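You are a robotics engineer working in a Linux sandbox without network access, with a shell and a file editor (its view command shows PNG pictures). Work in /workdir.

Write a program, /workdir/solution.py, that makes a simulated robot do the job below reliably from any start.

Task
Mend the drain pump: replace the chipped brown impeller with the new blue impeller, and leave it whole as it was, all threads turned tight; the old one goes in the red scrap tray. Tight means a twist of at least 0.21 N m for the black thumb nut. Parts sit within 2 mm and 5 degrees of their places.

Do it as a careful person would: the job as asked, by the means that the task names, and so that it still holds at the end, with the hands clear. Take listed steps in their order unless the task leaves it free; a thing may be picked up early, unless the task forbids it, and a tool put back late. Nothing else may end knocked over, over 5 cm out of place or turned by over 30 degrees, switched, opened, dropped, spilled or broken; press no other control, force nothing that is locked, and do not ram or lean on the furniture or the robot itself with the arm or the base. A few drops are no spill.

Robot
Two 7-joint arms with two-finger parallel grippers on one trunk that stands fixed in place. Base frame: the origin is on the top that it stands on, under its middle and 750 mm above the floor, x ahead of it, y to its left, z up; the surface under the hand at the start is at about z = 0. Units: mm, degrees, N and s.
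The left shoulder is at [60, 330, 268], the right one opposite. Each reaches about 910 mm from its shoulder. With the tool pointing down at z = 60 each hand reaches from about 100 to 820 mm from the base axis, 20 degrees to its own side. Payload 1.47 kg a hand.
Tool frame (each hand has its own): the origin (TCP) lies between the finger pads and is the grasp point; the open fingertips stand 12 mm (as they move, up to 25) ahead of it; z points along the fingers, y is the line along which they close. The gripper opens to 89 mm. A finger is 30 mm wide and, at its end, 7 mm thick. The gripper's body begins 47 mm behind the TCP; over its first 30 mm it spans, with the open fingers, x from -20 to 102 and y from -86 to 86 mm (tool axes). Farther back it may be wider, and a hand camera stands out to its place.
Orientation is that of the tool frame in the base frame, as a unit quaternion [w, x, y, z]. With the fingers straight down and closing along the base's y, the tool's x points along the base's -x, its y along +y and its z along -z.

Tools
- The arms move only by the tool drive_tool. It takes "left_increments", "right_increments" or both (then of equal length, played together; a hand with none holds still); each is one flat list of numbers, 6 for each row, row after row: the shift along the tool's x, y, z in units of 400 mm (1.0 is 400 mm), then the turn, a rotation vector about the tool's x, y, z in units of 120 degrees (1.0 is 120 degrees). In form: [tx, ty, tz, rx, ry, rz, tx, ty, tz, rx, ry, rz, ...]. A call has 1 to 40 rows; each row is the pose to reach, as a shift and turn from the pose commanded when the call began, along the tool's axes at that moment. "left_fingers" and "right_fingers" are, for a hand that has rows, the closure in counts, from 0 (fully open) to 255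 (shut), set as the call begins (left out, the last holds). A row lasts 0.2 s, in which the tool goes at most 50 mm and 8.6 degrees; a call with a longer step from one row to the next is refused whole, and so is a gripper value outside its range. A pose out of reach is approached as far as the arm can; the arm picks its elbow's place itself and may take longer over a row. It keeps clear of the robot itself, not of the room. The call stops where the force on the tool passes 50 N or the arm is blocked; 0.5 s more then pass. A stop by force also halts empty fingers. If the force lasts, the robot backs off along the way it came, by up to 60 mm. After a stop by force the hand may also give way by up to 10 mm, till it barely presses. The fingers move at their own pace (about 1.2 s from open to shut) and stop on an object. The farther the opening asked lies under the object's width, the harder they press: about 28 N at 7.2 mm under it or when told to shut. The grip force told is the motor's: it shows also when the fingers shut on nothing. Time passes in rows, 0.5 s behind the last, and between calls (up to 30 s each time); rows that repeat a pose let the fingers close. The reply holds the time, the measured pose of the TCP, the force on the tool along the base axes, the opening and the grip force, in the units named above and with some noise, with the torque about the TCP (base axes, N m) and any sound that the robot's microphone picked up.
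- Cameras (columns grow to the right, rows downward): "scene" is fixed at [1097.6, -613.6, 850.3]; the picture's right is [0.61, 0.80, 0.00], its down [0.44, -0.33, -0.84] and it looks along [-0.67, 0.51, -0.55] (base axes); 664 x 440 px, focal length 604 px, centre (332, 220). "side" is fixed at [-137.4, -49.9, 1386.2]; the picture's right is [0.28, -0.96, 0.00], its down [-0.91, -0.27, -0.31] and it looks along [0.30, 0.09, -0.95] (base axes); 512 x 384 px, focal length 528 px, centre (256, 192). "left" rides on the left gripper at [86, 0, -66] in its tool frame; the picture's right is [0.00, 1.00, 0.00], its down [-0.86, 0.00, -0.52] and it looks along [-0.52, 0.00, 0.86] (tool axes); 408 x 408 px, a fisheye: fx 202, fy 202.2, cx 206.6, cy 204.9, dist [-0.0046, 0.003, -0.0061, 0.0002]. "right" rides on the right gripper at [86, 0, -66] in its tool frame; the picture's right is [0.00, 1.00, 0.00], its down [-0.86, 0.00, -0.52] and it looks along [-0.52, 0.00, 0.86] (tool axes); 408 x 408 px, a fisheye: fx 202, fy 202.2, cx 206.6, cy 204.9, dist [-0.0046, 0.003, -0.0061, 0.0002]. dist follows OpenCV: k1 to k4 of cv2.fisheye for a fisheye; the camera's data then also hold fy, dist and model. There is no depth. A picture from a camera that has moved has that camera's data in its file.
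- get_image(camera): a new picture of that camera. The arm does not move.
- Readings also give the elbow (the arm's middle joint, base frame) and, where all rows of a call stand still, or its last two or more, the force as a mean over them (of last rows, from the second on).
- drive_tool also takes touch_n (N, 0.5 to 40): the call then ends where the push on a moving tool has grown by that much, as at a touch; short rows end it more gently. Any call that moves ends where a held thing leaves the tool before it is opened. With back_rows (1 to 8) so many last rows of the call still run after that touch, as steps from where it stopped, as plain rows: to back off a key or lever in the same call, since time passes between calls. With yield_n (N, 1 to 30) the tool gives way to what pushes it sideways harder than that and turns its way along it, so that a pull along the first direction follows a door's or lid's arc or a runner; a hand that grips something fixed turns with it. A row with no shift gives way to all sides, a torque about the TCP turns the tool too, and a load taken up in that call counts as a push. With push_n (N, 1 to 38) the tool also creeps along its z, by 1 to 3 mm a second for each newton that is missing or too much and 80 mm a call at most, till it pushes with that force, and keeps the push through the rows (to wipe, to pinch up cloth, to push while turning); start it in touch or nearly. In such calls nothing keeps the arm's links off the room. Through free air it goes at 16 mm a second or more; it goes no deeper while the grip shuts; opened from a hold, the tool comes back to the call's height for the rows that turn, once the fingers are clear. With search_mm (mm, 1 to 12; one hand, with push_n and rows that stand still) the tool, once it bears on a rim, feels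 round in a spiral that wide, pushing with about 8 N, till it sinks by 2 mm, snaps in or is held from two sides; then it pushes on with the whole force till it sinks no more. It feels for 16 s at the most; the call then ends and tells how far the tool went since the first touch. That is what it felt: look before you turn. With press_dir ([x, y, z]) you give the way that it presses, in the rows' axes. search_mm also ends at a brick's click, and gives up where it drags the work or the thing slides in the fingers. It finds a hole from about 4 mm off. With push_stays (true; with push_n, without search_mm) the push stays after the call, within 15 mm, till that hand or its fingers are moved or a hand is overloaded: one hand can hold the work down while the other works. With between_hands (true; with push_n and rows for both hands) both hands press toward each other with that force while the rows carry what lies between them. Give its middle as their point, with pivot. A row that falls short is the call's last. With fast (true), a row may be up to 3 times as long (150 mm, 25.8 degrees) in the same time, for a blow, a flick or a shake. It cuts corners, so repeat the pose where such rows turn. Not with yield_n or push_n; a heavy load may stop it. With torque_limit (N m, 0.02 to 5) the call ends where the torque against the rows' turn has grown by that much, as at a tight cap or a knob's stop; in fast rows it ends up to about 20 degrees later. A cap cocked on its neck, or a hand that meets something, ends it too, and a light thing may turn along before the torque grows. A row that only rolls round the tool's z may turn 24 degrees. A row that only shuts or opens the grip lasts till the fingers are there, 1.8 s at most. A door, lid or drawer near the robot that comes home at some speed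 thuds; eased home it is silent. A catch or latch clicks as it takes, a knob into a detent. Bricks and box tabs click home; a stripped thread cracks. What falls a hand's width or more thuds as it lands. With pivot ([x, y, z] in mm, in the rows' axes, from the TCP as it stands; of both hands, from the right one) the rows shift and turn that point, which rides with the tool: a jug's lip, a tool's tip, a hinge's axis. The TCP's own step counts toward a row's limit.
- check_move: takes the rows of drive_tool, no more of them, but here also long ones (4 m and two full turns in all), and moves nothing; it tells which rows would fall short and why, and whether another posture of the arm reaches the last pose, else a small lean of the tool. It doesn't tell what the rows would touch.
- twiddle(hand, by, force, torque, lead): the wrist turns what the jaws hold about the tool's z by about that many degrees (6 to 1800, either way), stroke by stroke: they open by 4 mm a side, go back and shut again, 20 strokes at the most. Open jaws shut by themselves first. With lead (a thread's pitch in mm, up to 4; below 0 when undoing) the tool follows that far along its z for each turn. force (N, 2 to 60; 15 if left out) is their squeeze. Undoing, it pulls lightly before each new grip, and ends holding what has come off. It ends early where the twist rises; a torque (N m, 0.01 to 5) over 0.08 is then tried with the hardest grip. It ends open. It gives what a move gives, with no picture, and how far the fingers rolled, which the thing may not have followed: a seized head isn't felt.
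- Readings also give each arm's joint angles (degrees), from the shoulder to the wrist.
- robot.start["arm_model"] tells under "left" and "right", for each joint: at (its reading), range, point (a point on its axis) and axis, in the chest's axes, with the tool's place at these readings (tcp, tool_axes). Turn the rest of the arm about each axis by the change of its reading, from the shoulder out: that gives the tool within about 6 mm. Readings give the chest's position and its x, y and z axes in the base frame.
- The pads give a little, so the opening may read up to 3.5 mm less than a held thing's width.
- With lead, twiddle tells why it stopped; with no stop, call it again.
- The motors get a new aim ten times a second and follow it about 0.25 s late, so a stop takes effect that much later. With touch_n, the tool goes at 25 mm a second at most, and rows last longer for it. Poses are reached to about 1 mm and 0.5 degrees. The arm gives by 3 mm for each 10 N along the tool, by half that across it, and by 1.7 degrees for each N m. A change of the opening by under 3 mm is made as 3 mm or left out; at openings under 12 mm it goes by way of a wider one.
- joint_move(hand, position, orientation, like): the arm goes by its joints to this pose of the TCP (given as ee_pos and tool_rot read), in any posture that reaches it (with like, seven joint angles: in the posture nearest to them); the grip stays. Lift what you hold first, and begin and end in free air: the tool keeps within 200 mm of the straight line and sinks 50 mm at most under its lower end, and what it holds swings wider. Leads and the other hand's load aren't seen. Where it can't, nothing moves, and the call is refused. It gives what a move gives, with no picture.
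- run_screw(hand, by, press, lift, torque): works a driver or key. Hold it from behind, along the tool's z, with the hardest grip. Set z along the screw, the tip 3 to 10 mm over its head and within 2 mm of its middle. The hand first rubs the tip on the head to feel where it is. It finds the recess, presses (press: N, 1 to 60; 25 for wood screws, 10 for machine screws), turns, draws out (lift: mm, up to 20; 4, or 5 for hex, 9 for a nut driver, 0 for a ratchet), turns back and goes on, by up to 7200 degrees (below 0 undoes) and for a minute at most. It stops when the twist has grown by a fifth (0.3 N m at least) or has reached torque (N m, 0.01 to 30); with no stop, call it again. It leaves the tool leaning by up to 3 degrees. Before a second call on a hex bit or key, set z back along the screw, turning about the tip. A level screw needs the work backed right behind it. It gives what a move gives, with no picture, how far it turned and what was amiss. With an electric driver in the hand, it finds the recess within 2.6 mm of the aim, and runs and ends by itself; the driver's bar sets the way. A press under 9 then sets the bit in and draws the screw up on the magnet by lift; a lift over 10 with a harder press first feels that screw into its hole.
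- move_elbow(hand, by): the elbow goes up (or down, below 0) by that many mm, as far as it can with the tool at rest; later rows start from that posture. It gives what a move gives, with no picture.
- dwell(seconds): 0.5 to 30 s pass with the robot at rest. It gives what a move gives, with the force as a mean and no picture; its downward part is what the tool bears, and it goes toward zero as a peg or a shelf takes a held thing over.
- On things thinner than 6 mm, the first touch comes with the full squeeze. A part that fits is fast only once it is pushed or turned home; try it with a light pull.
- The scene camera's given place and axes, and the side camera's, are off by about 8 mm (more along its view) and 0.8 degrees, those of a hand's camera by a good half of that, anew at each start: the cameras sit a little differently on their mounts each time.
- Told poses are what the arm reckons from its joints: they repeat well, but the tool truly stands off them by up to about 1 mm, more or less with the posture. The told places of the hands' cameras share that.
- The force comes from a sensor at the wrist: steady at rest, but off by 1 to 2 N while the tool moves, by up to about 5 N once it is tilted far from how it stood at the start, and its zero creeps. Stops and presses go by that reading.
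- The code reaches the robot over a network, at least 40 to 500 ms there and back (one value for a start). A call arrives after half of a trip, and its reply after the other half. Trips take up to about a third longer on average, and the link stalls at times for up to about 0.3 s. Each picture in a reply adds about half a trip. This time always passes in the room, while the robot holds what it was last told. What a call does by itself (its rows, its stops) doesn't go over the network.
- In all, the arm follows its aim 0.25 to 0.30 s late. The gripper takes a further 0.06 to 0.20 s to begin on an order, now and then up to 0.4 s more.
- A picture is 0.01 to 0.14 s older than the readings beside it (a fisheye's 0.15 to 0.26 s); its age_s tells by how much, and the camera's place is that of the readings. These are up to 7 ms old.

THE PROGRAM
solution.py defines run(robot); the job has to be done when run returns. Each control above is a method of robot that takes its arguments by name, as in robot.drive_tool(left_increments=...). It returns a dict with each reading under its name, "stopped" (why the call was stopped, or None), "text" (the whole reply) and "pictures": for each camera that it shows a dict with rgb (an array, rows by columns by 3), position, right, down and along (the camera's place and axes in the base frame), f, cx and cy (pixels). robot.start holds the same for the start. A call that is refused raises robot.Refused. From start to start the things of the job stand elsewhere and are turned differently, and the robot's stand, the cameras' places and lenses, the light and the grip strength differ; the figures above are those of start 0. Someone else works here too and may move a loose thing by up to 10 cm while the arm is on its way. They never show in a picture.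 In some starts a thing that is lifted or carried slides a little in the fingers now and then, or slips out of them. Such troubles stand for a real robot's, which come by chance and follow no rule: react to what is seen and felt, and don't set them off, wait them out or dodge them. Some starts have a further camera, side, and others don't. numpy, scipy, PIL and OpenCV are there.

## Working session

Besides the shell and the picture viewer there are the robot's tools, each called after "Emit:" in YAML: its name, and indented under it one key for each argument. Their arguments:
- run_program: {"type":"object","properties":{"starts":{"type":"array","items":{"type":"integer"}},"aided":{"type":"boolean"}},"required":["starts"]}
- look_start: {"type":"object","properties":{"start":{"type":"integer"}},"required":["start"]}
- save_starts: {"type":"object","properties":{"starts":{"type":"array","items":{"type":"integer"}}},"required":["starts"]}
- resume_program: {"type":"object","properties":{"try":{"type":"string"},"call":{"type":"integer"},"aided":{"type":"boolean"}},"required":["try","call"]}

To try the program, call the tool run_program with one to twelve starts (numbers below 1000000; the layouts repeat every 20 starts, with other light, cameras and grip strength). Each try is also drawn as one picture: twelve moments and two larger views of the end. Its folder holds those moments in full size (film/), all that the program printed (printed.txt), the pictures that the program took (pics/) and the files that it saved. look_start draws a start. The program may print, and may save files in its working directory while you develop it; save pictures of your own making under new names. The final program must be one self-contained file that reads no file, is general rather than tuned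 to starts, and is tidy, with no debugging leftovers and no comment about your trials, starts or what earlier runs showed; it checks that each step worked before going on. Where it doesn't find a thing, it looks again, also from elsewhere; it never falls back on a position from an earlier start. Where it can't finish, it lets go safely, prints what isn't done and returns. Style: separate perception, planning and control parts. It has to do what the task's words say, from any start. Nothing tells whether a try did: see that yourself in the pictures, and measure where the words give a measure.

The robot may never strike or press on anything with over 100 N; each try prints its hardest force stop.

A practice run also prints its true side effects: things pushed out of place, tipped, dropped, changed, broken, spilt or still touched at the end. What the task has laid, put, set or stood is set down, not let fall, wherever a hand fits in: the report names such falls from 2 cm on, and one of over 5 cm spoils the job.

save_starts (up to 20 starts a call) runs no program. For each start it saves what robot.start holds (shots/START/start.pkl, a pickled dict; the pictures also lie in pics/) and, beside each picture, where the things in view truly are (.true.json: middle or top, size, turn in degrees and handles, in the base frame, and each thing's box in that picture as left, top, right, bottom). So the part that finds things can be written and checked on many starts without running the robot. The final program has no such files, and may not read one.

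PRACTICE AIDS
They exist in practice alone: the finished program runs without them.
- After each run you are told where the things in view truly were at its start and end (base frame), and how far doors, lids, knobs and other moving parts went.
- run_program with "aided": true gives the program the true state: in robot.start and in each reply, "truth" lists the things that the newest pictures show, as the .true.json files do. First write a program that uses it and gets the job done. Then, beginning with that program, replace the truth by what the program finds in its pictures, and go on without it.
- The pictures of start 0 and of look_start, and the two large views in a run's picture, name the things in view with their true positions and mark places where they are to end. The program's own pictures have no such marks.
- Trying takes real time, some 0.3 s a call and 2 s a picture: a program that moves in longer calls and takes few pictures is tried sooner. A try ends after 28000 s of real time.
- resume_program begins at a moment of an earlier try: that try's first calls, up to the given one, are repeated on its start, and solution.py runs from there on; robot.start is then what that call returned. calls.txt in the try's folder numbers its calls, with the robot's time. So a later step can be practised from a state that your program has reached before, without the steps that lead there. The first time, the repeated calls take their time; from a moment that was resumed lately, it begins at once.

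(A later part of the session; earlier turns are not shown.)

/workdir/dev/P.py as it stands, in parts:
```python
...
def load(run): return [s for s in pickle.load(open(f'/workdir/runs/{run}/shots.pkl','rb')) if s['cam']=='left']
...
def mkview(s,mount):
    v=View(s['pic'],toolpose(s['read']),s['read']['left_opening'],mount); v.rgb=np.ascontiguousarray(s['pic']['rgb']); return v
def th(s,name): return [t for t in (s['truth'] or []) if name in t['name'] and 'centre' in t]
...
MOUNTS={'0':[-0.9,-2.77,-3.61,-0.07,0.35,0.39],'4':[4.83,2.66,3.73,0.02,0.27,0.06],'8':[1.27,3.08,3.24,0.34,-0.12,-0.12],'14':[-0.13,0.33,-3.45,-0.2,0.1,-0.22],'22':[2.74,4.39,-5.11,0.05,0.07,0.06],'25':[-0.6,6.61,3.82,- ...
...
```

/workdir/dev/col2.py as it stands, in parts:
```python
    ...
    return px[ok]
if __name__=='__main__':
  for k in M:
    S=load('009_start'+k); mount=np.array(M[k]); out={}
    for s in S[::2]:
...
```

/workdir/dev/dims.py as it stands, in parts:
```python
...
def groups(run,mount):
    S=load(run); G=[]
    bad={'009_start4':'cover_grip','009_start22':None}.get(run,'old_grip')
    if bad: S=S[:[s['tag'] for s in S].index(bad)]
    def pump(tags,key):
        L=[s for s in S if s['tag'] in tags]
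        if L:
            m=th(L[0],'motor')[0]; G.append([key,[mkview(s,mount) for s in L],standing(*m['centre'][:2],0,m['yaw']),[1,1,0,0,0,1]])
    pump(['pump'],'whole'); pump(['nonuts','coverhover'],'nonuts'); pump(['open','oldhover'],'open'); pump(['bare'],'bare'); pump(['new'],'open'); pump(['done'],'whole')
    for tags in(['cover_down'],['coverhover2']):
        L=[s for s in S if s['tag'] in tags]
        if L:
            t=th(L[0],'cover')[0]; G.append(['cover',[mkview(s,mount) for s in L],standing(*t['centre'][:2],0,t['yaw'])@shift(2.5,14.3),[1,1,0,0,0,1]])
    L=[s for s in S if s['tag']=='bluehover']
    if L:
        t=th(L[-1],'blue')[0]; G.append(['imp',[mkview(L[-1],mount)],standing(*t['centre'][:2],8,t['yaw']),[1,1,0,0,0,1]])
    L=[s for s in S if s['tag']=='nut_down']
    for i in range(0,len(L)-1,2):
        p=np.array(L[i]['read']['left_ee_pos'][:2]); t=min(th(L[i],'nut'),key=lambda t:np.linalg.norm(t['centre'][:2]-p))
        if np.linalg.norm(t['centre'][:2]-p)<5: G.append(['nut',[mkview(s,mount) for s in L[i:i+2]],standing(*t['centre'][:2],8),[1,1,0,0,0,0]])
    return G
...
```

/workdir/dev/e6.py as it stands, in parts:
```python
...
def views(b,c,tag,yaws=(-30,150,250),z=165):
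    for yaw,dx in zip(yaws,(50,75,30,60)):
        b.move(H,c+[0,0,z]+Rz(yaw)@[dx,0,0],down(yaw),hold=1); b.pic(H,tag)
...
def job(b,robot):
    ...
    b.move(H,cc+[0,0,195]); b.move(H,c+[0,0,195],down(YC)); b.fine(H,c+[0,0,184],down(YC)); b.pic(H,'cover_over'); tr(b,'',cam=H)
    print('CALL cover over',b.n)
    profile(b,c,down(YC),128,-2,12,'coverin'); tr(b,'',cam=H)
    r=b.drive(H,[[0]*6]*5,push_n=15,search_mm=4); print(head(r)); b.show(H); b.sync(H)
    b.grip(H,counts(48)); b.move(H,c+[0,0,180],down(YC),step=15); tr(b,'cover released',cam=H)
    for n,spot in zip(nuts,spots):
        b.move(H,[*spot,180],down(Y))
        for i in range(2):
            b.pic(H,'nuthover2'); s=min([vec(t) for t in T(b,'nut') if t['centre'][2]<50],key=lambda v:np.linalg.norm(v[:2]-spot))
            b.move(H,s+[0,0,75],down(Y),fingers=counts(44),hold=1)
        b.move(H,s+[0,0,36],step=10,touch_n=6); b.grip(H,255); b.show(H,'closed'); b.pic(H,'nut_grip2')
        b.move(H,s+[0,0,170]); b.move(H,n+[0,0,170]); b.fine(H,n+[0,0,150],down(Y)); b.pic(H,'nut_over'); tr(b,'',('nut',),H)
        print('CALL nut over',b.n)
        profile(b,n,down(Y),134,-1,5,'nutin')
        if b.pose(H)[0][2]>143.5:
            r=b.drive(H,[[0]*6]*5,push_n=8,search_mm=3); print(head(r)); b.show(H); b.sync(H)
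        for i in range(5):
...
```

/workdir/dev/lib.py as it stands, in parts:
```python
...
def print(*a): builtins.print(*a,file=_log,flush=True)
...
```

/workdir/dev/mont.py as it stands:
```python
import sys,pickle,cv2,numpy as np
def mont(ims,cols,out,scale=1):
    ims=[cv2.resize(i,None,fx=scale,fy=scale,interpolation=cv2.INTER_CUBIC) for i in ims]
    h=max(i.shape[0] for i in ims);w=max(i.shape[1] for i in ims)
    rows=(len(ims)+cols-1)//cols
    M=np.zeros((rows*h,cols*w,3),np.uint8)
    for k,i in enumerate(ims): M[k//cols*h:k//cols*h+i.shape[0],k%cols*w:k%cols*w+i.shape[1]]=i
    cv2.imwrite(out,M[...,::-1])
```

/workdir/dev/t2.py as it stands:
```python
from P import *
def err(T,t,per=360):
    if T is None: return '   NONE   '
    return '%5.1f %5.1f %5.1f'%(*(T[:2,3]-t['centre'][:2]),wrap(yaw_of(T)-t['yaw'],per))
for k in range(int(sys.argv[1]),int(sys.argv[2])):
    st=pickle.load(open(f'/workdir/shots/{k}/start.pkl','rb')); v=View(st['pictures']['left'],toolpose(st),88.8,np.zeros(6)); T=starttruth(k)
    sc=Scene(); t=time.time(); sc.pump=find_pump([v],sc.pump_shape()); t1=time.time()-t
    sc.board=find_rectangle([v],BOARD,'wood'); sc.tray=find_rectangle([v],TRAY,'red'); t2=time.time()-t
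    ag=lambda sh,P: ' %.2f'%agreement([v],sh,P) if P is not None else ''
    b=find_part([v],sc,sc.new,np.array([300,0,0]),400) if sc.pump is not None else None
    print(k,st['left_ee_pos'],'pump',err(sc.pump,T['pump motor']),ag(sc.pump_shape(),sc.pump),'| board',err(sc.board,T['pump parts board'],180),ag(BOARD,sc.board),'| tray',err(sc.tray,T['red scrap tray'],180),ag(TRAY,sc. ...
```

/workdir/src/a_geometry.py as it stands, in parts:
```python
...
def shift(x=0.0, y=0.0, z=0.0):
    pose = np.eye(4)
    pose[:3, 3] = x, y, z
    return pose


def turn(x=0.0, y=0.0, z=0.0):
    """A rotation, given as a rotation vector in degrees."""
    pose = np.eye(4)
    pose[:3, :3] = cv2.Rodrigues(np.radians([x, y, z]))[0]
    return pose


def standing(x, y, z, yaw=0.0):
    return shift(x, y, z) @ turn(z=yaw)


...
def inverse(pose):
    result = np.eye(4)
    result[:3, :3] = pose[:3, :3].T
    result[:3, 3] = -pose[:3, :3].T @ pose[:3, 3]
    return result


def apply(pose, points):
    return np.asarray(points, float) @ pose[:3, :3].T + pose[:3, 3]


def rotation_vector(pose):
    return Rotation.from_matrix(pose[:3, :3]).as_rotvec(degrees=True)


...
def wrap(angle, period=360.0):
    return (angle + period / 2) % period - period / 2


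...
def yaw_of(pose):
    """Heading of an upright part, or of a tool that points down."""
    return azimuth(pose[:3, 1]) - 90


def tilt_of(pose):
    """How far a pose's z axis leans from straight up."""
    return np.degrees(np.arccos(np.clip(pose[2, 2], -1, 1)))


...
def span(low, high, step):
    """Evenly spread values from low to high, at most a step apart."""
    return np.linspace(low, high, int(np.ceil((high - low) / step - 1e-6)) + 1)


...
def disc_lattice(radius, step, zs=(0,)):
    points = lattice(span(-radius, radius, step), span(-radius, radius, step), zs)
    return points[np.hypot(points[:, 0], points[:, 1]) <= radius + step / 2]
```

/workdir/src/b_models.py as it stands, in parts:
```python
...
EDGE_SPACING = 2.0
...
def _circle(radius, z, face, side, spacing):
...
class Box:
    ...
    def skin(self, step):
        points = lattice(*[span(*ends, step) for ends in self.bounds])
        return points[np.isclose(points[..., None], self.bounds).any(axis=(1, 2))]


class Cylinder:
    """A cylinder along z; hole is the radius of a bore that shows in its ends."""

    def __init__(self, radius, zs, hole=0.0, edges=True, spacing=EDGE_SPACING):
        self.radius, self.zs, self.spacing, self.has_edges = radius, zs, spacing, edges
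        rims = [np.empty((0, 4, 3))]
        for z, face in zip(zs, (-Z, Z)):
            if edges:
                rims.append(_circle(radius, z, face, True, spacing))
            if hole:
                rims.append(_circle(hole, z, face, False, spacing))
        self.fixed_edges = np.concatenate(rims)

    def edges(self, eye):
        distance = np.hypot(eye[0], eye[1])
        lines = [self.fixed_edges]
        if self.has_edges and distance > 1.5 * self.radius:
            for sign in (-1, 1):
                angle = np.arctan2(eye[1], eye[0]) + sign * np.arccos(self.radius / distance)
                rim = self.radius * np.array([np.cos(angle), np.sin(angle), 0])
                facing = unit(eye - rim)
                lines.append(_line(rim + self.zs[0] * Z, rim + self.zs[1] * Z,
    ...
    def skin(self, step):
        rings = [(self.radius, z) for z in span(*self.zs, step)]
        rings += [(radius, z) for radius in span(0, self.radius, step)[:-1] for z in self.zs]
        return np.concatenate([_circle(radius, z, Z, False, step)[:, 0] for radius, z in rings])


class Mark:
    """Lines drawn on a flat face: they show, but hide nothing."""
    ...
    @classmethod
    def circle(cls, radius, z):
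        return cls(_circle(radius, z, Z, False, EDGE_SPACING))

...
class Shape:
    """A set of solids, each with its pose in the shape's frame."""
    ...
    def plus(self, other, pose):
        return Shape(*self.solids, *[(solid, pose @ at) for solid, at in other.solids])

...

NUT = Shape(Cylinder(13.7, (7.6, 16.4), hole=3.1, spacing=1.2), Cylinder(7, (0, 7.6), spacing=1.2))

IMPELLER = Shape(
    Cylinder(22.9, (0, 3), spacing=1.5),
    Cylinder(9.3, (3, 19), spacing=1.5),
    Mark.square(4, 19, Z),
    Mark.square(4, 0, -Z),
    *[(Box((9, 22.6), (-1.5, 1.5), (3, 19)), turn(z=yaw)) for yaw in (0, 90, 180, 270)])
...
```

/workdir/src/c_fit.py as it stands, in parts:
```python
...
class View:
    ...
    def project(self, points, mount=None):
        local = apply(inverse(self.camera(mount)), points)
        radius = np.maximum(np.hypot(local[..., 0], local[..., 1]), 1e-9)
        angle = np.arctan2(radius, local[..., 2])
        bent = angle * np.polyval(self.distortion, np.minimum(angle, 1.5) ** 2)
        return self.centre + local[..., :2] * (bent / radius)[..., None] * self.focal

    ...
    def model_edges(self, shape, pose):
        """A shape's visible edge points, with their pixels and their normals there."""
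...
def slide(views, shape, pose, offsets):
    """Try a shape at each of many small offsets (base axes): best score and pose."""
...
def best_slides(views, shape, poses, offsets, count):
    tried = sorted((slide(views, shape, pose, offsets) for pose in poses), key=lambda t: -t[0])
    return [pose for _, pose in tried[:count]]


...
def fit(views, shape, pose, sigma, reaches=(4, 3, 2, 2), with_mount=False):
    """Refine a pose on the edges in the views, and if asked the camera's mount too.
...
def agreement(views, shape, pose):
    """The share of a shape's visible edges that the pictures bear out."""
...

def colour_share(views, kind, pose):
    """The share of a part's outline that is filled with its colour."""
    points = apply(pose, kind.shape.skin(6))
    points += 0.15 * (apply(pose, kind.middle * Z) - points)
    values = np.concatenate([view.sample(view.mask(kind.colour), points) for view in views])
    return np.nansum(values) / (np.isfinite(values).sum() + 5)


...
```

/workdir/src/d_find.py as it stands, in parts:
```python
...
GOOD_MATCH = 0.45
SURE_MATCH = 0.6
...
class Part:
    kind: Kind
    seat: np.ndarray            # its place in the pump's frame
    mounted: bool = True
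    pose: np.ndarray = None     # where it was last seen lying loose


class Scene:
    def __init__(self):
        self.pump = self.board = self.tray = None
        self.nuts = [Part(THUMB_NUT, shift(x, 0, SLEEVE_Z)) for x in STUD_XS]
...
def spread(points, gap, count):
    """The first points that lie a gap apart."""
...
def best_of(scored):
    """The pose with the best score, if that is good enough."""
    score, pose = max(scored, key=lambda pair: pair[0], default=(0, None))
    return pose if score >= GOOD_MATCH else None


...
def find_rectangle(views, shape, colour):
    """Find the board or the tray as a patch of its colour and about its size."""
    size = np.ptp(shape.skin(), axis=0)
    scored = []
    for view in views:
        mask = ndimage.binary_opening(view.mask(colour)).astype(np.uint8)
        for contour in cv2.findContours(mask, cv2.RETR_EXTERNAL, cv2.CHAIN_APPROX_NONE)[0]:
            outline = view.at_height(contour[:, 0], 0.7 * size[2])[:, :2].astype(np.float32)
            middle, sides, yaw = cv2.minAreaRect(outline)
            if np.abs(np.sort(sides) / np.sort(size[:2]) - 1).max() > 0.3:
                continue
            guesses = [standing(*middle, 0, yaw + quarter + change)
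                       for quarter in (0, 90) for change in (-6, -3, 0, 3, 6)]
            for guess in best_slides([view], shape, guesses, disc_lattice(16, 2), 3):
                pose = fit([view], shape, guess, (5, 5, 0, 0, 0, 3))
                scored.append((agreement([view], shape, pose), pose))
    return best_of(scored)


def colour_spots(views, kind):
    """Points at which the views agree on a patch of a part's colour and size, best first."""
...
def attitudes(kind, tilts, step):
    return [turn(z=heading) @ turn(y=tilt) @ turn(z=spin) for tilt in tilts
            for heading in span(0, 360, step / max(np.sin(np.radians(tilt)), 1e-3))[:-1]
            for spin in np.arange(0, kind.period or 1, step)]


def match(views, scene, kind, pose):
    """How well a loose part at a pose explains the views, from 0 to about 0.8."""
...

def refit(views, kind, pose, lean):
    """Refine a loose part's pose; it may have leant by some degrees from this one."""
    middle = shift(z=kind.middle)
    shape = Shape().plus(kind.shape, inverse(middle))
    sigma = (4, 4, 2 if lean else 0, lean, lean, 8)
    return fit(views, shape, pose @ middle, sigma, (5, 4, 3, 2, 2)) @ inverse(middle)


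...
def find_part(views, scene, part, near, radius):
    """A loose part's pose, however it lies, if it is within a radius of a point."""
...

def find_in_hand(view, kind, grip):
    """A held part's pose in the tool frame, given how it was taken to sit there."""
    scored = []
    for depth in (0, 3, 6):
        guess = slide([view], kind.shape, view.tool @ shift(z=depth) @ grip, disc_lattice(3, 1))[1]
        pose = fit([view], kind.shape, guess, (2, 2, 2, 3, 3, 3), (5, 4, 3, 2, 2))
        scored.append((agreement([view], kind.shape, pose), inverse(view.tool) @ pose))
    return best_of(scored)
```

```bash
cd /workdir/dev; sed -i "s/T\['red scrap tray'\]/T.get('red scrap tray')/; s/    if T is None: return '   NONE   '/    if T is None or t is None: return '   NONE   ' if T is None else '   (?)   '/" t2.py; (timeout 500 python t2.py 0 10 > /tmp/a.txt 2>&1 & timeout 500 python t2.py 10 20 > /tmp/b.txt 2>&1; wait); cat /tmp/a.txt /tmp/b.txt
cat > t3.py <<'EOF'
from P import *
def truthscene(s,S):
    sc=Scene(); m=[t for x in S[:S.index(s)+1] for t in th(x,'motor')][-1]; sc.pump=standing(*m['centre'][:2],0,m['yaw'])
    b=th(S[0],'board')[0]; sc.board=standing(*b['centre'][:2],0,b['yaw']); b=[t for x in S for t in th(x,'red scrap')][0]; sc.tray=standing(*b['centre'][:2],0,b['yaw'])
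    for p in sc.nuts+[sc.cover,sc.old]: p.mounted=False
    return sc
if __name__=='__main__':
  for k in sys.argv[1:]:
    S=load('009_start'+k); mount=np.array(MOUNTS[k]); tags=[s['tag'] for s in S]
    S=[type('S',(dict,),{'__eq__':lambda a,b:a is b})(s) for s in S]
    for i,s in enumerate(S[:-1]):
        for tag,nxt,name,attr in(('nut_down','nut_down','nut','nuts'),('cover_down','cover_down','cover','cover'),('brown_down','brown_down','brown','old'),('x','bluehover','blue','new'),('x','coverhover2','cover','cover'),('nuthover2','nuthover2','nut','nuts')):
            if (tags[i],tags[i+1])!=(tag,nxt): continue
            sc=truthscene(s,S); part=getattr(sc,attr); part=part[0] if attr=='nuts' else part
            if tag=='nut_down': sc.cover.mounted=True
            V=[mkview(x,mount) for x in S[i:i+2]]; p=np.array(S[i+(tag=='x')]['read']['left_ee_pos'])
            L=th(S[i+1],name)
            if not L: continue
            tt=min(L,key=lambda t:np.linalg.norm(np.array(t['centre'])-p*[1,1,0]))
            t=time.time(); T=find_part(V,sc,part,np.array(tt['centre']),30)
            if T is None: print(k,i,tag,name,'NONE',tt); continue
            c=apply(T,{'nut':[0,0,8.5],'cover':[-3,-10.5,26]}.get(name,[0,0,9.5]))
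            print(k,i,tag,name,c-tt['centre'],'z %.1f tilt %.1f/%d yaw %.1f'%(T[2,3],tilt_of(T),tt['tilt'],wrap(yaw_of(T)-tt['yaw'],part.kind.period or 1e-9)),'m %.2f ag %.2f col %.2f'%(match(V,sc,part.kind,T),agreement(V,part.kind.shape,T),colour_share(V,part.kind,T)),'%.1fs'%(time.time()-t),flush=True)
EOF
(timeout 500 python t3.py 0 4 8 > /tmp/a.txt 2>&1 & timeout 500 python t3.py 14 22 25 > /tmp/b.txt 2>&1; wait); cat /tmp/a.txt /tmp/b.txt
```

```text
0 [386.2, 64.1, 337.0] pump   3.8  -2.8   0.5  0.68 | board   3.4  -2.6  -0.1  0.83 | tray   1.9  -7.0   1.2  0.55 | blue   4.1  -1.4 -42.3 157 0.55 1.8 2.0 3.3
1 [462.3, 16.4, 300.6] pump  -1.5   3.2  -0.1  0.51 | board  -0.3   2.8   0.0  0.73 | tray   3.0   3.0   0.5  0.55 | blue   7.7   0.9  25.7 170 0.66 1.9 2.0 3.4
2 [378.0, 104.2, 293.7] pump   3.7  -4.8   0.3  0.76 | board   1.9  -3.3   0.0  0.90 | tray   2.4  -2.0  -0.1  0.59 | blue   1.1  -0.5  14.2 163 0.63 3.1 3.3 5.0
3 [319.0, -30.4, 387.4] pump   4.1  -2.2   0.4  0.67 | board   2.0  -3.3   0.3  0.90 | tray    (?)     0.69 | blue   0.5  -3.9 -17.4 165 0.80 1.0 1.1 2.5
4 [461.9, -28.7, 325.5] pump  -4.5  -8.7   0.2  0.74 | board  -4.0  -7.6   0.1  0.89 | tray  -4.3  -5.4   1.1  0.61 | blue  -3.8  -8.1   0.4 2 0.80 1.8 1.9 2.1
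5 [386.0, 69.8, 368.5] pump  -3.4  -6.6  -0.1  0.67 | board  -3.3  -7.4  -0.6  0.69 | tray   1.5  -9.7  -0.5  0.60 | blue  -3.4  -8.7   7.4 160 0.74 1.9 2.1 3.5
6 [317.4, -37.0, 376.1] pump  -1.9   4.0  -0.2  0.68 | board  -2.5   4.7   0.5  0.91 | tray    (?)     0.64 | blue  -6.2   5.5  -5.1 162 0.76 0.9 1.0 2.4
Traceback (most recent call last):
  File "/workdir/dev/t2.py", line 11, in <module>
    print(k,st['left_ee_pos'],'pump',err(sc.pump,T['pump motor']),ag(sc.pump_shape(),sc.pump),'| board',err(sc.board,T['pump parts board'],180),ag(BOARD,sc.board),'| tray',err(sc.tray,T.get('red scrap tray'),180),ag(TRAY,sc.tray),'| blue',err(b,T['new blue impeller'],90),'' if b is None else '%.0f %.2f'%(tilt_of(b),match([v],sc,NEW_IMPELLER,b)),'%.1f %.1f %.1f'%(t1,t2,time.time()-t),flush=True)
                                                                                                                     ~^^^^^^^^^^^^^^^^^^^^
KeyError: 'pump parts board'
10 [390.4, -40.8, 333.6] pump  -8.3  -4.5   0.1  0.47 | board  32.3 -595.0 -15.4  0.55 | tray    (?)     0.63 | blue  -8.3  -3.0  35.8 176 0.79 1.4 1.5 2.9
11 [462.0, 26.7, 387.8] pump   3.9  -4.8   0.3  0.73 | board   3.8  -5.7   0.2  0.83 | tray    (?)     0.61 | blue   3.4  -4.4  -6.2 4 0.71 2.0 2.1 2.3
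12 [463.2, 3.3, 298.1] pump  -8.4   1.6   1.0  0.63 | board  -8.8   3.7   0.3  0.89 | tray -10.6   7.1   0.6  0.59 | blue    NONE     1.9 2.0 5.3
13 [462.3, 32.5, 258.1] pump  -1.2  -1.1   2.5  0.64 | board  -6.2  -1.9  -0.1  0.69 | tray  -3.8  -4.9   3.2  0.58 | blue  -4.2  -1.9   1.3 1 0.76 2.0 2.1 2.3
14 [384.6, 73.8, 341.9] pump  -0.3   0.4  -0.4  0.54 | board   0.3   0.4   0.2  0.73 | tray  -0.1  -3.1  -0.1  0.64 | blue   3.4   1.9  39.8 163 0.68 2.0 2.2 3.6
15 [317.2, 44.3, 369.2] pump -10.8   2.0  -0.3  0.69 | board -12.7   1.6   0.0  0.87 | tray    (?)     0.61 | blue -16.2   1.7  -7.6 157 0.70 1.1 1.2 2.6
16 [390.0, -35.0, 296.6] pump   3.0   5.4  -0.1  0.66 | board   3.9   7.0  -0.1  0.80 | tray   4.4  11.7   0.2  0.63 | blue   6.5   1.7 -32.0 162 0.60 2.0 2.1 3.6
17 [381.6, 89.1, 335.2] pump   0.7   2.2   0.5  0.50 | board  -0.6   3.6  -0.0  0.65 | tray   3.3   2.8   0.1  0.59 | blue   4.1   3.4   3.0 17 0.75 2.1 2.2 2.4
18 [382.2, 85.2, 294.1] pump  -2.3   2.7   1.1  0.54 | board  -5.3   3.7   0.2  0.71 | tray  -5.5   7.4  -0.7  0.63 | blue  -3.0   2.5  16.4 162 0.71 1.9 2.0 3.6
19 [390.5, -31.5, 293.7] pump  -3.3  -0.9  -0.7  0.68 | board  -1.5  -0.9  -1.0  0.88 | tray   2.7   1.7  -1.0  0.65 | blue   2.9  -4.2 -42.7 167 0.60 1.9 2.0 3.4
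0 10 nut_down nut [ 0.17  0.47 -0.93] z 7.6 tilt 3.0/0 yaw -0.0 m 0.87 ag 0.87 col 0.83 0.3s
0 16 nut_down nut [ 0.51 -0.16 -0.45] z 8.1 tilt 3.4/0 yaw -0.0 m 0.85 ag 0.85 col 0.82 0.2s
0 24 cover_down cover [ 3.1  -0.11  0.03] z 0.0 tilt 0.0/0 yaw 0.3 m 0.69 ag 0.69 col 0.92 1.1s
0 33 brown_down brown NONE {'name': 'chipped brown impeller', 'centre': [267.0, 275.0, 111.0], 'size': [46.0, 46.0, 19.0], 'yaw': -91.0, 'tilt': 2, 'foot_top_z': [100.0, 121.0]}
0 37 x blue [-0.1  -0.05 -1.07] z 7.4 tilt 0.1/0 yaw 0.0 m 0.79 ag 0.79 col 0.97 0.5s
0 44 x cover [ 3.09 -0.01 -0.36] z -0.4 tilt 0.1/0 yaw 0.3 m 0.68 ag 0.68 col 0.96 1.2s
0 48 nuthover2 nut [0.61 0.51 0.09] z 8.6 tilt 6.4/0 yaw -0.0 m 0.84 ag 0.84 col 0.92 0.5s
0 52 nuthover2 nut [ 0.82 -0.25  0.09] z 8.6 tilt 5.7/0 yaw 0.0 m 0.84 ag 0.84 col 0.96 0.4s
4 10 nut_down nut [0.87 0.03 0.19] z 8.7 tilt 4.8/0 yaw 0.0 m 0.85 ag 0.85 col 0.76 0.3s
4 16 nut_down nut [ 0.7   0.33 -0.33] z 8.2 tilt 2.0/0 yaw 0.0 m 0.79 ag 0.79 col 0.72 0.4s
4 24 cover_down cover [ 3.5  -0.55 -0.15] z -0.1 tilt 0.1/0 yaw 0.5 m 0.69 ag 0.69 col 0.85 1.5s
4 33 brown_down brown [-0.07  0.35  0.08] z 4.6 tilt 0.2/0 yaw 0.2 m 0.76 ag 0.76 col 0.88 0.4s
4 37 x blue [ 0.7  -0.38  0.06] z 8.6 tilt 0.3/0 yaw 0.4 m 0.80 ag 0.80 col 0.96 0.4s
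4 44 x cover [ 3.96 -0.82  0.3 ] z 0.3 tilt 0.3/0 yaw 0.6 m 0.71 ag 0.71 col 0.93 1.1s
4 48 nuthover2 nut [ 2.28 -0.1   1.36] z 9.9 tilt 5.8/0 yaw 0.0 m 0.73 ag 0.74 col 0.85 0.2s
4 52 nuthover2 nut [ 2.79 -0.05  2.5 ] z 11.1 tilt 6.2/0 yaw 0.0 m 0.78 ag 0.82 col 0.85 0.3s
8 10 nut_down nut [0.66 0.65 0.03] z 8.6 tilt 5.6/0 yaw 0.0 m 0.84 ag 0.84 col 0.89 0.3s
8 16 nut_down nut [0.87 1.28 0.73] z 9.3 tilt 5.5/0 yaw 0.0 m 0.83 ag 0.83 col 0.82 0.4s
8 24 cover_down cover [ 2.18 -1.88  0.12] z 0.1 tilt 0.0/0 yaw -0.2 m 0.74 ag 0.74 col 0.82 1.0s
8 33 brown_down brown NONE {'name': 'chipped brown impeller', 'centre': [204.0, 276.0, 110.0], 'size': [46.0, 46.0, 19.0], 'yaw': -132.0, 'tilt': 1, 'foot_top_z': [100.0, 120.0]}
8 37 x blue [-0.45  0.76 -3.95] z 4.9 tilt 15.7/0 yaw 7.1 m 0.53 ag 0.53 col 0.99 2.6s
8 44 x cover NONE {'name': 'pump cover', 'centre': [317.0, -246.0, 26.0], 'size': [128.0, 93.0, 52.0], 'yaw': -141.0, 'tilt': 0, 'foot_top_z': [0.0, 52.0]}
8 48 nuthover2 nut NONE {'name': 'black thumb nut', 'centre': [198.0, -77.0, 17.0], 'size': [28.0, 28.0, 17.0], 'yaw': -17.0, 'tilt': 0, 'foot_top_z': [8.0, 25.0]}
8 52 nuthover2 nut NONE {'name': 'black thumb nut', 'centre': [235.0, -159.0, 17.0], 'size': [28.0, 28.0, 17.0], 'yaw': 5.0, 'tilt': 0, 'foot_top_z': [8.0, 25.0]}
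14 10 nut_down nut [-0.27  0.51 -0.51] z 8.0 tilt 2.5/0 yaw -0.0 m 0.86 ag 0.86 col 0.83 0.3s
14 16 nut_down nut [-0.57  0.73 -0.53] z 8.0 tilt 1.3/0 yaw 0.0 m 0.82 ag 0.82 col 0.77 0.3s
14 24 cover_down cover [ 2.96  0.33 -0.09] z -0.1 tilt 0.1/0 yaw -0.0 m 0.72 ag 0.72 col 0.83 1.1s
14 33 brown_down brown NONE {'name': 'chipped brown impeller', 'centre': [276.0, 225.0, 112.0], 'size': [46.0, 46.0, 19.0], 'yaw': -80.0, 'tilt': 0, 'foot_top_z': [102.0, 122.0]}
14 37 x blue [-0.48  0.22 -1.37] z 7.1 tilt 0.1/0 yaw -0.1 m 0.79 ag 0.79 col 0.99 0.4s
14 44 x cover [ 3.15  0.63 -0.2 ] z -0.2 tilt 0.3/0 yaw 0.1 m 0.71 ag 0.71 col 0.91 1.0s
14 48 nuthover2 nut [1.12 0.9  0.87] z 9.4 tilt 5.9/0 yaw 0.0 m 0.79 ag 0.79 col 0.91 0.2s
14 52 nuthover2 nut [-0.29  0.84 -0.63] z 7.9 tilt 5.6/0 yaw 0.0 m 0.82 ag 0.82 col 0.92 0.2s
22 10 nut_down nut [-0.07 -0.1   0.07] z 8.6 tilt 5.0/0 yaw -0.0 m 0.82 ag 0.82 col 0.78 0.2s
22 16 nut_down nut [ 0.51  0.23 -0.74] z 7.8 tilt 1.5/0 yaw 0.0 m 0.83 ag 0.83 col 0.78 0.3s
22 24 cover_down cover [ 2.22  0.94 -0.07] z -0.0 tilt 0.2/0 yaw 6.5 m 0.61 ag 0.61 col 0.73 1.0s
22 33 brown_down brown [-0.13  0.46 -0.84] z 3.7 tilt 0.4/0 yaw -0.3 m 0.73 ag 0.73 col 0.87 0.4s
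22 37 x blue [ 0.43 -0.31 -0.22] z 8.3 tilt 0.4/0 yaw -0.0 m 0.78 ag 0.78 col 0.97 0.4s
22 44 x cover [1.96 1.6  0.68] z 0.7 tilt 0.2/0 yaw 0.2 m 0.70 ag 0.70 col 0.86 1.0s
22 48 nuthover2 nut [0.61 0.08 1.14] z 9.7 tilt 6.3/0 yaw 0.0 m 0.81 ag 0.81 col 0.88 0.3s
22 52 nuthover2 nut [ 0.95  0.24 -0.09] z 8.5 tilt 6.4/0 yaw -0.0 m 0.85 ag 0.85 col 0.91 0.2s
25 10 nut_down nut [ 0.95 -0.36  0.73] z 13.7 tilt 89.6/90 yaw 0.0 m 0.66 ag 0.66 col 0.83 0.9s
25 16 nut_down nut [ 0.42  0.9  -0.48] z 8.1 tilt 4.5/0 yaw -0.0 m 0.85 ag 0.85 col 0.79 0.2s
25 24 cover_down cover [ 1.27  2.85 -0.65] z -0.6 tilt 0.3/0 yaw 0.2 m 0.70 ag 0.70 col 0.79 1.0s
25 33 brown_down brown NONE {'name': 'chipped brown impeller', 'centre': [274.0, 340.0, 112.0], 'size': [46.0, 46.0, 19.0], 'yaw': -18.0, 'tilt': 5, 'foot_top_z': [99.0, 124.0]}
25 37 x blue [-0.52  0.38 -0.37] z 8.1 tilt 0.2/0 yaw 0.3 m 0.79 ag 0.79 col 0.96 0.4s
25 44 x cover [ 1.15  2.37 -0.06] z -0.0 tilt 0.2/0 yaw 0.3 m 0.72 ag 0.72 col 0.90 0.9s
25 48 nuthover2 nut [ 0.52  0.53 -0.31] z 8.2 tilt 5.8/0 yaw -0.0 m 0.80 ag 0.80 col 0.90 0.3s
25 52 nuthover2 nut [-0.11 -0.69  0.1 ] z 12.8 tilt 87.9/90 yaw -0.0 m 0.49 ag 0.49 col 0.93 1.4s
```

```bash
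cd /workdir/dev; cat > t4.py <<'EOF'
from P import *
from t3 import truthscene
ims=[]
def crop(v,shape,T,half=28,k=7):
    c=v.project(apply(T,[0,0,9])).astype(int); g=(np.clip(v.rgb/255.*1.6,0,1)**0.7*255).astype(np.uint8)
    im=cv2.resize(g,None,fx=k,fy=k,interpolation=cv2.INTER_CUBIC); raw=im.copy()
    for p in v.model_edges(shape,T)[1]: cv2.circle(im,tuple(np.rint((p+0.5)*k-0.5).astype(int).tolist()),1,(0,255,0),-1)
    sl=np.s_[(c[1]-half)*k:(c[1]+half)*k,(c[0]-half)*k:(c[0]+half)*k]
    return [raw[sl],im[sl]]
for k,idx in(('25',(11,53)),('22',(49,17)),('4',(49,53))):
    S=load('009_start'+k); mount=np.array(MOUNTS[k]); S=[type('S',(dict,),{'__eq__':lambda a,b:a is b})(s) for s in S]
    for i in idx:
        V=[mkview(x,mount) for x in S[i-1:i+1]]; sc=truthscene(S[i],S); p=np.array(S[i-(i<20)]['read']['left_ee_pos'])
        tt=min(th(S[i],'nut'),key=lambda t:np.linalg.norm(np.array(t['centre'])-p*[1,1,0])); T=find_part(V,sc,sc.nuts[0],np.array(tt['centre']),30)
        if tilt_of(T)<10: T=refit(V,THUMB_NUT,standing(*T[:2,3],8),0); print(T[:3,3]-tt['centre'])
        ims+=crop(V[1],NUT,T)
for k in('22','0'):
    S=load('009_start'+k); mount=np.array(MOUNTS[k]); v=mkview(S[9],mount); G=find_in_hand(v,THUMB_NUT,shift(z=28)@turn(y=180)); print(G[:3,3],rotation_vector(G@turn(y=180))); ims+=crop(v,NUT,v.tool@G,34,6)
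mont(ims,4,'../v/m.png')
EOF
python t4.py
```

```text
[-0.5  -0.09 -9.  ]
[ 0.51  0.2  -9.  ]
[ 0.89 -0.15 -9.  ]
[ 0.79 -0.23 -9.  ]
[ 0.65 -0.02 28.15] [0.3  0.36 0.01]
[ 0.54 -0.33 27.94] [0.22 0.7  0.01]
```

View /workdir/v/m.png

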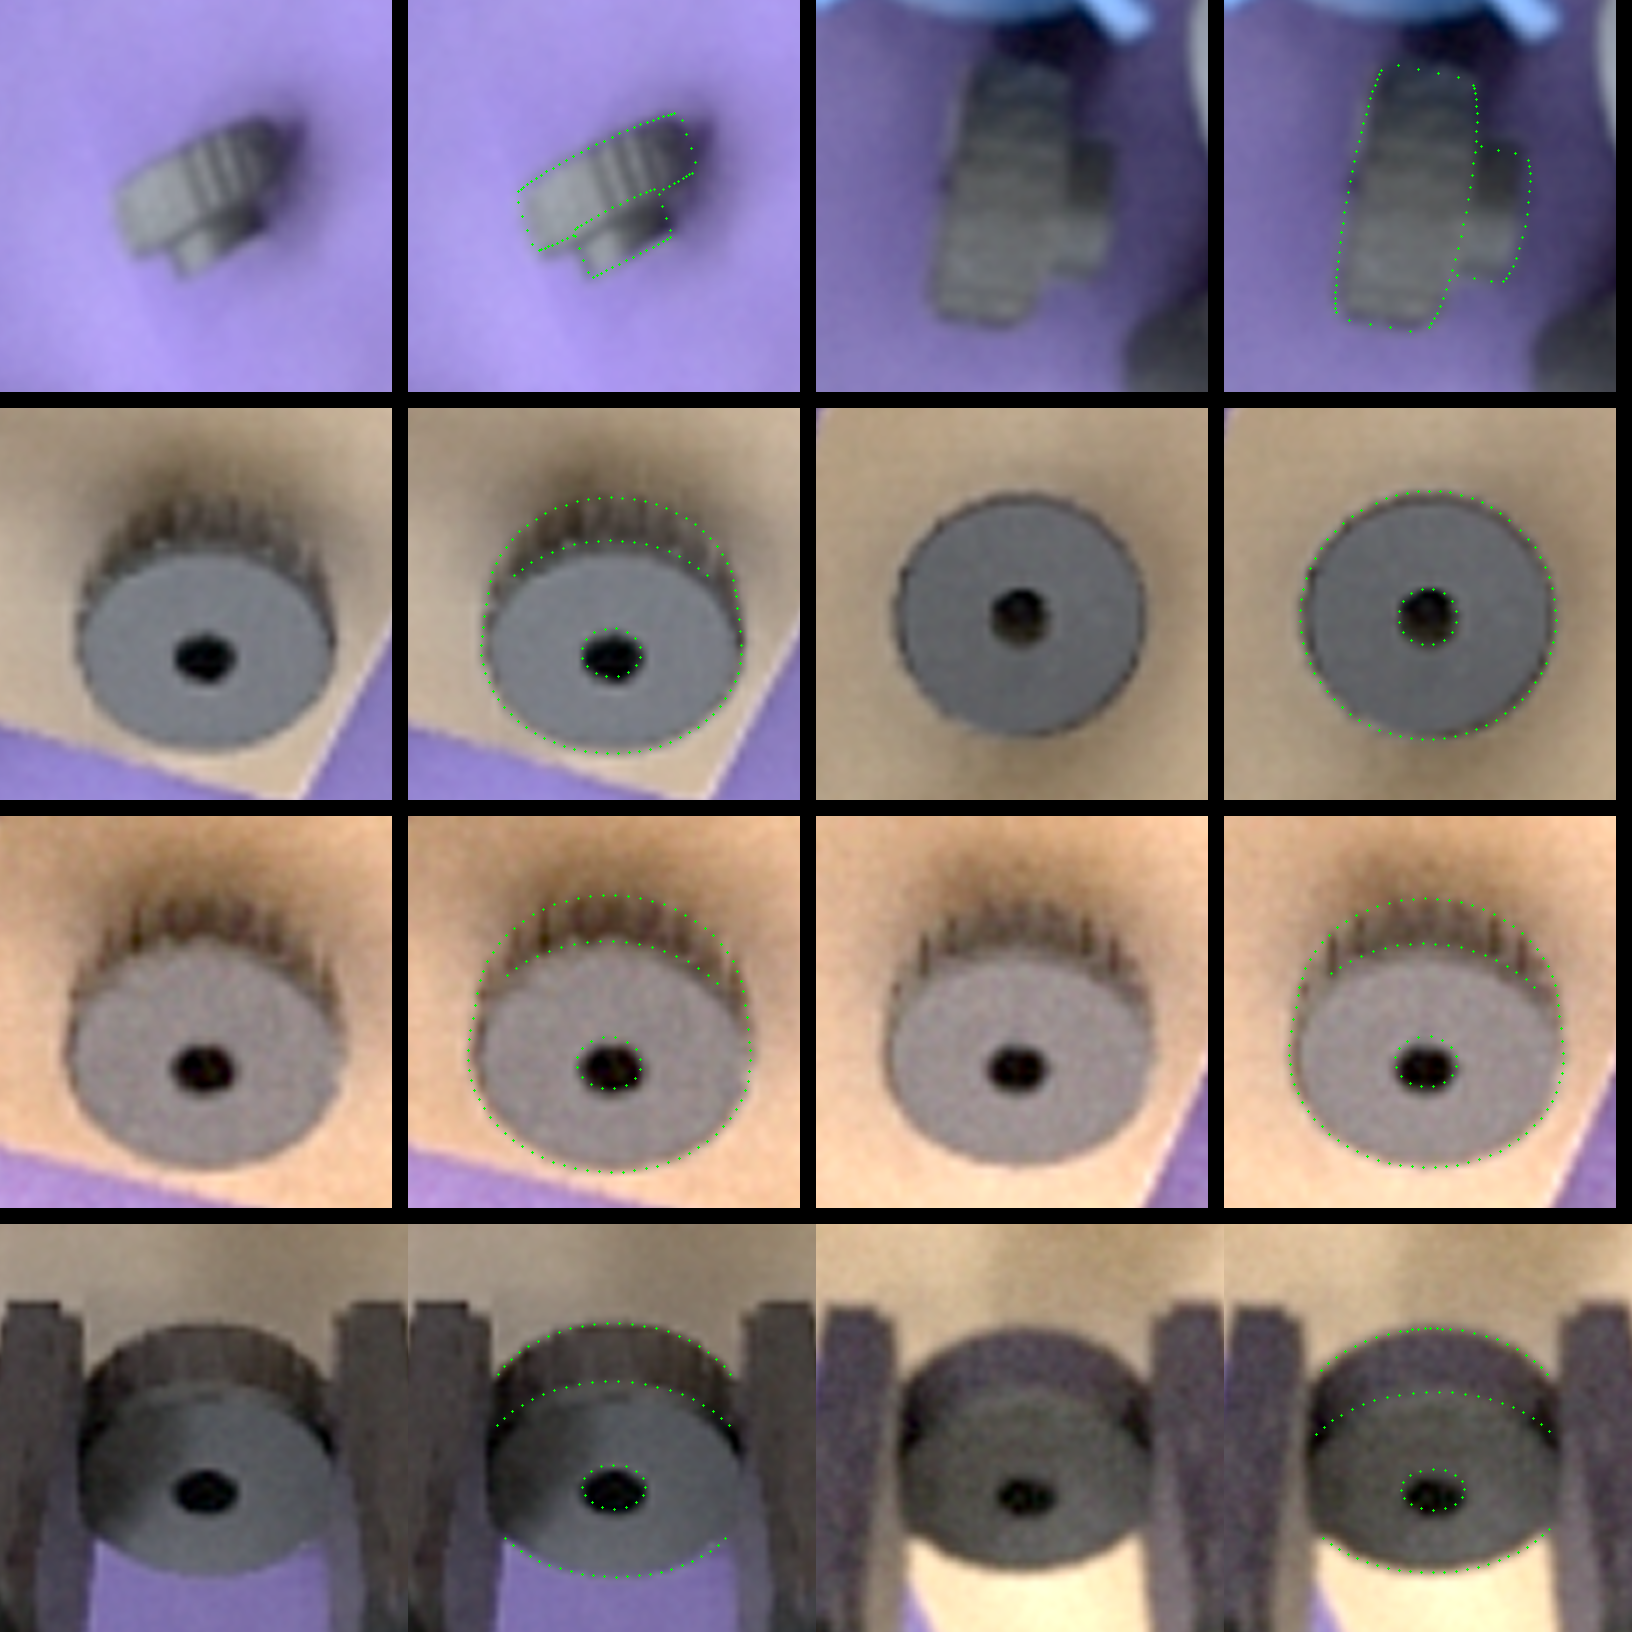

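```bash
cd /workdir; python - <<'EOF'
p='src/b_models.py'; s=open(p).read()
s=s.replace('''    """A cylinder along z; hole is the radius of a bore that shows in its ends."""

    def __init__(self, radius, zs, hole=0.0, edges=True, spacing=EDGE_SPACING):
        self.radius, self.zs, self.spacing, self.has_edges = radius, zs, spacing, edges
        rims = [np.empty((0, 4, 3))]
        for z, face in zip(zs, (-Z, Z)):
            if edges:
                rims.append(_circle(radius, z, face, True, spacing))
''','''    """A cylinder along z; hole is the radius of a bore that shows in its ends.

    Bevelled rims get short normals, so that they show only as part of the outline.
    """

    def __init__(self, radius, zs, hole=0.0, edges=True, bevelled=False, spacing=EDGE_SPACING):
        self.radius, self.zs, self.spacing, self.has_edges = radius, zs, spacing, edges
        rims = [np.empty((0, 4, 3))]
        for z, face in zip(zs, (-Z, Z)):
            if edges:
                rims.append(_circle(radius, z, face, True, spacing))
                rims[-1][:, 2:] *= 0.1 if bevelled else 1
''')
s=s.replace('''    def circle(cls, radius, z):
        return cls(_circle(radius, z, Z, False, EDGE_SPACING))''','''    def circle(cls, radius, z, face=Z, spacing=EDGE_SPACING):
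        return cls(_circle(radius, z, face, False, spacing))''')
s=s.replace('''NUT = Shape(Cylinder(13.7, (7.6, 16.4), hole=3.1, spacing=1.2), Cylinder(7, (0, 7.6), spacing=1.2))
''','''NUT = Shape(
    Cylinder(7, (0, 7), hole=3, spacing=1.2),
    Cylinder(13.8, (7, 16), bevelled=True, spacing=1.2),
    Mark.circle(13, 6.2, -Z, 1.2),
    Mark.circle(13, 17, Z, 1.2),
    Mark.circle(3, 17, Z, 1.2))
''')
open(p,'w').write(s)

p='src/c_fit.py'; s=open(p).read()
s=s.replace('''def colour_share(''','''def edge_count(views, shape, pose):
    return sum(len(view.model_edges(shape, pose)[0]) for view in views)


def colour_share(''')
open(p,'w').write(s)

p='src/d_find.py'; s=open(p).read()
a=s.index('def refit('); b=s.index('def find_in_hand')
s=s[:a]+'''def refit(views, scene, kind, pose):
    """Refine a loose part's pose; one that is nearly upright on the ground stands on it."""
    middle = shift(z=kind.middle)
    shape = Shape().plus(kind.shape, inverse(middle))
    pose = fit(views, shape, pose @ middle, (4, 4, 2, 10, 10, 10), (5, 4, 3, 2, 2)) @ inverse(middle)
    ground = scene.ground(apply(pose, kind.shape.skin(6))).max()
    if tilt_of(pose) < 7 and abs(pose[2, 3] - ground) < 4:
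        pose = standing(*pose[:2, 3], ground, yaw_of(pose))
        pose = fit(views, kind.shape, pose, (3, 3, 0, 0, 0, 5), (3, 2, 2))
    return pose


def poses_at(views, scene, kind, spot, tilts, step, count):
    """The likeliest poses of a part whose bulk lies near a spot, for these tilts of its axis."""
    guesses = []
    for attitude in attitudes(kind, tilts, step):
        pose = shift(*spot) @ attitude @ shift(z=-kind.middle)
        points = apply(pose, kind.shape.skin(6))
        gap = (points[:, 2] - scene.ground(points)).min()
        guesses.append(shift(z=-gap * (gap < 30)) @ pose)
    offsets = disc_lattice(6 + 0.4 * kind.bulk, 2, (-6, -3, 0, 3, 6) if spot[2] > 50 else (0,))
    return [refit(views, scene, kind, guess)
            for guess in best_slides(views, kind.shape, guesses, offsets, count)]


def sight_part(views, scene, part, near, radius):
    """Spots within a radius of a point at which a loose part may lie, best first."""
    spots = colour_spots(views, part.kind)
    spots = spots[np.linalg.norm(spots[:, :2] - near[:2], axis=1) < radius]
    for other in scene.parts:
        if other is not part and other.pose is not None:
            spots = spots[np.linalg.norm(spots - other.middle, axis=1) > other.kind.bulk + 4]
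    return spread(spots, part.kind.bulk, 5)


def find_part(views, scene, part, near, radius):
    """A loose part's pose in close views, however it lies.

    Of the poses that match, the one that explains the most edges wins.
    """
    kind = part.kind
    spots = sight_part(views, scene, part, near, radius)
    best_weight, best_score, best_pose = 0, 0, None
    for searches in ([((0,), 5, 3), ((180,), 10, 2)],
                     [((tilt,), 20, 3) for tilt in span(20, 160, 23.5)]):
        for spot in spots:
            for search in searches:
                for pose in poses_at(views, scene, kind, spot, *search):
                    score = match(views, scene, kind, pose)
                    weight = (score - 0.35) * np.sqrt(edge_count(views, kind.shape, pose))
                    if score >= GOOD_MATCH and weight > best_weight:
                        best_weight, best_score, best_pose = weight, score, pose
            if best_score >= SURE_MATCH and (tilt_of(best_pose) < 30 or len(searches) > 2):
                return best_pose
    return best_pose


def follow_part(views, scene, part):
    """A loose part's refined pose, if in the last view it still lies as in the others."""
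    kind = part.kind
    guess = slide(views[-1:], kind.shape, part.pose, disc_lattice(3, 1))[1]
    pose = refit(views, scene, kind, guess)
    return best_of([(min(match([view], scene, kind, pose) for view in views), pose)])


'''+s[b:]
s=s.replace('''    pose: np.ndarray = None     # where it was last seen lying loose
''','''    pose: np.ndarray = None     # where it was last seen lying loose

    @property
    def middle(self):
        return apply(self.pose, self.kind.middle * Z)
''')
s=s.replace("scored.append((agreement([view], shape, pose), pose))\n    return best_of(scored)\n\n\ndef colour_spots","scored.append((agreement([view], shape, pose), pose))\n    return best_of(scored)\n\n\ndef colour_spots")
open(p,'w').write(s)
EOF
cd dev; sed -i 's/        if tilt_of(T)<10: T=refit.*/        print(tilt_of(T),T[:3,3]-tt["centre"],match(V,sc,THUMB_NUT,T))/' t4.py; python t4.py
```

```text
89.81167870086094 [ 0.67 -8.6   0.42] 0.6834814534282899
88.55390489148986 [-0.02 -8.65  0.6 ] 0.5497935193061692
0.0 [-0.77 -0.13 -9.  ] 0.805498851658682
0.0 [ 0.52  0.16 -9.  ] 0.7291562873784451
0.0 [ 0.88 -0.04 -9.  ] 0.7136326097313415
0.0 [ 0.62 -0.22 -9.  ] 0.7720730919149409
[-1.41 -0.15 29.82] [ 0.45 -0.37 -0.  ]
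[-0.87 -0.38 28.87] [ 0.58  0.8  -0.  ]
```

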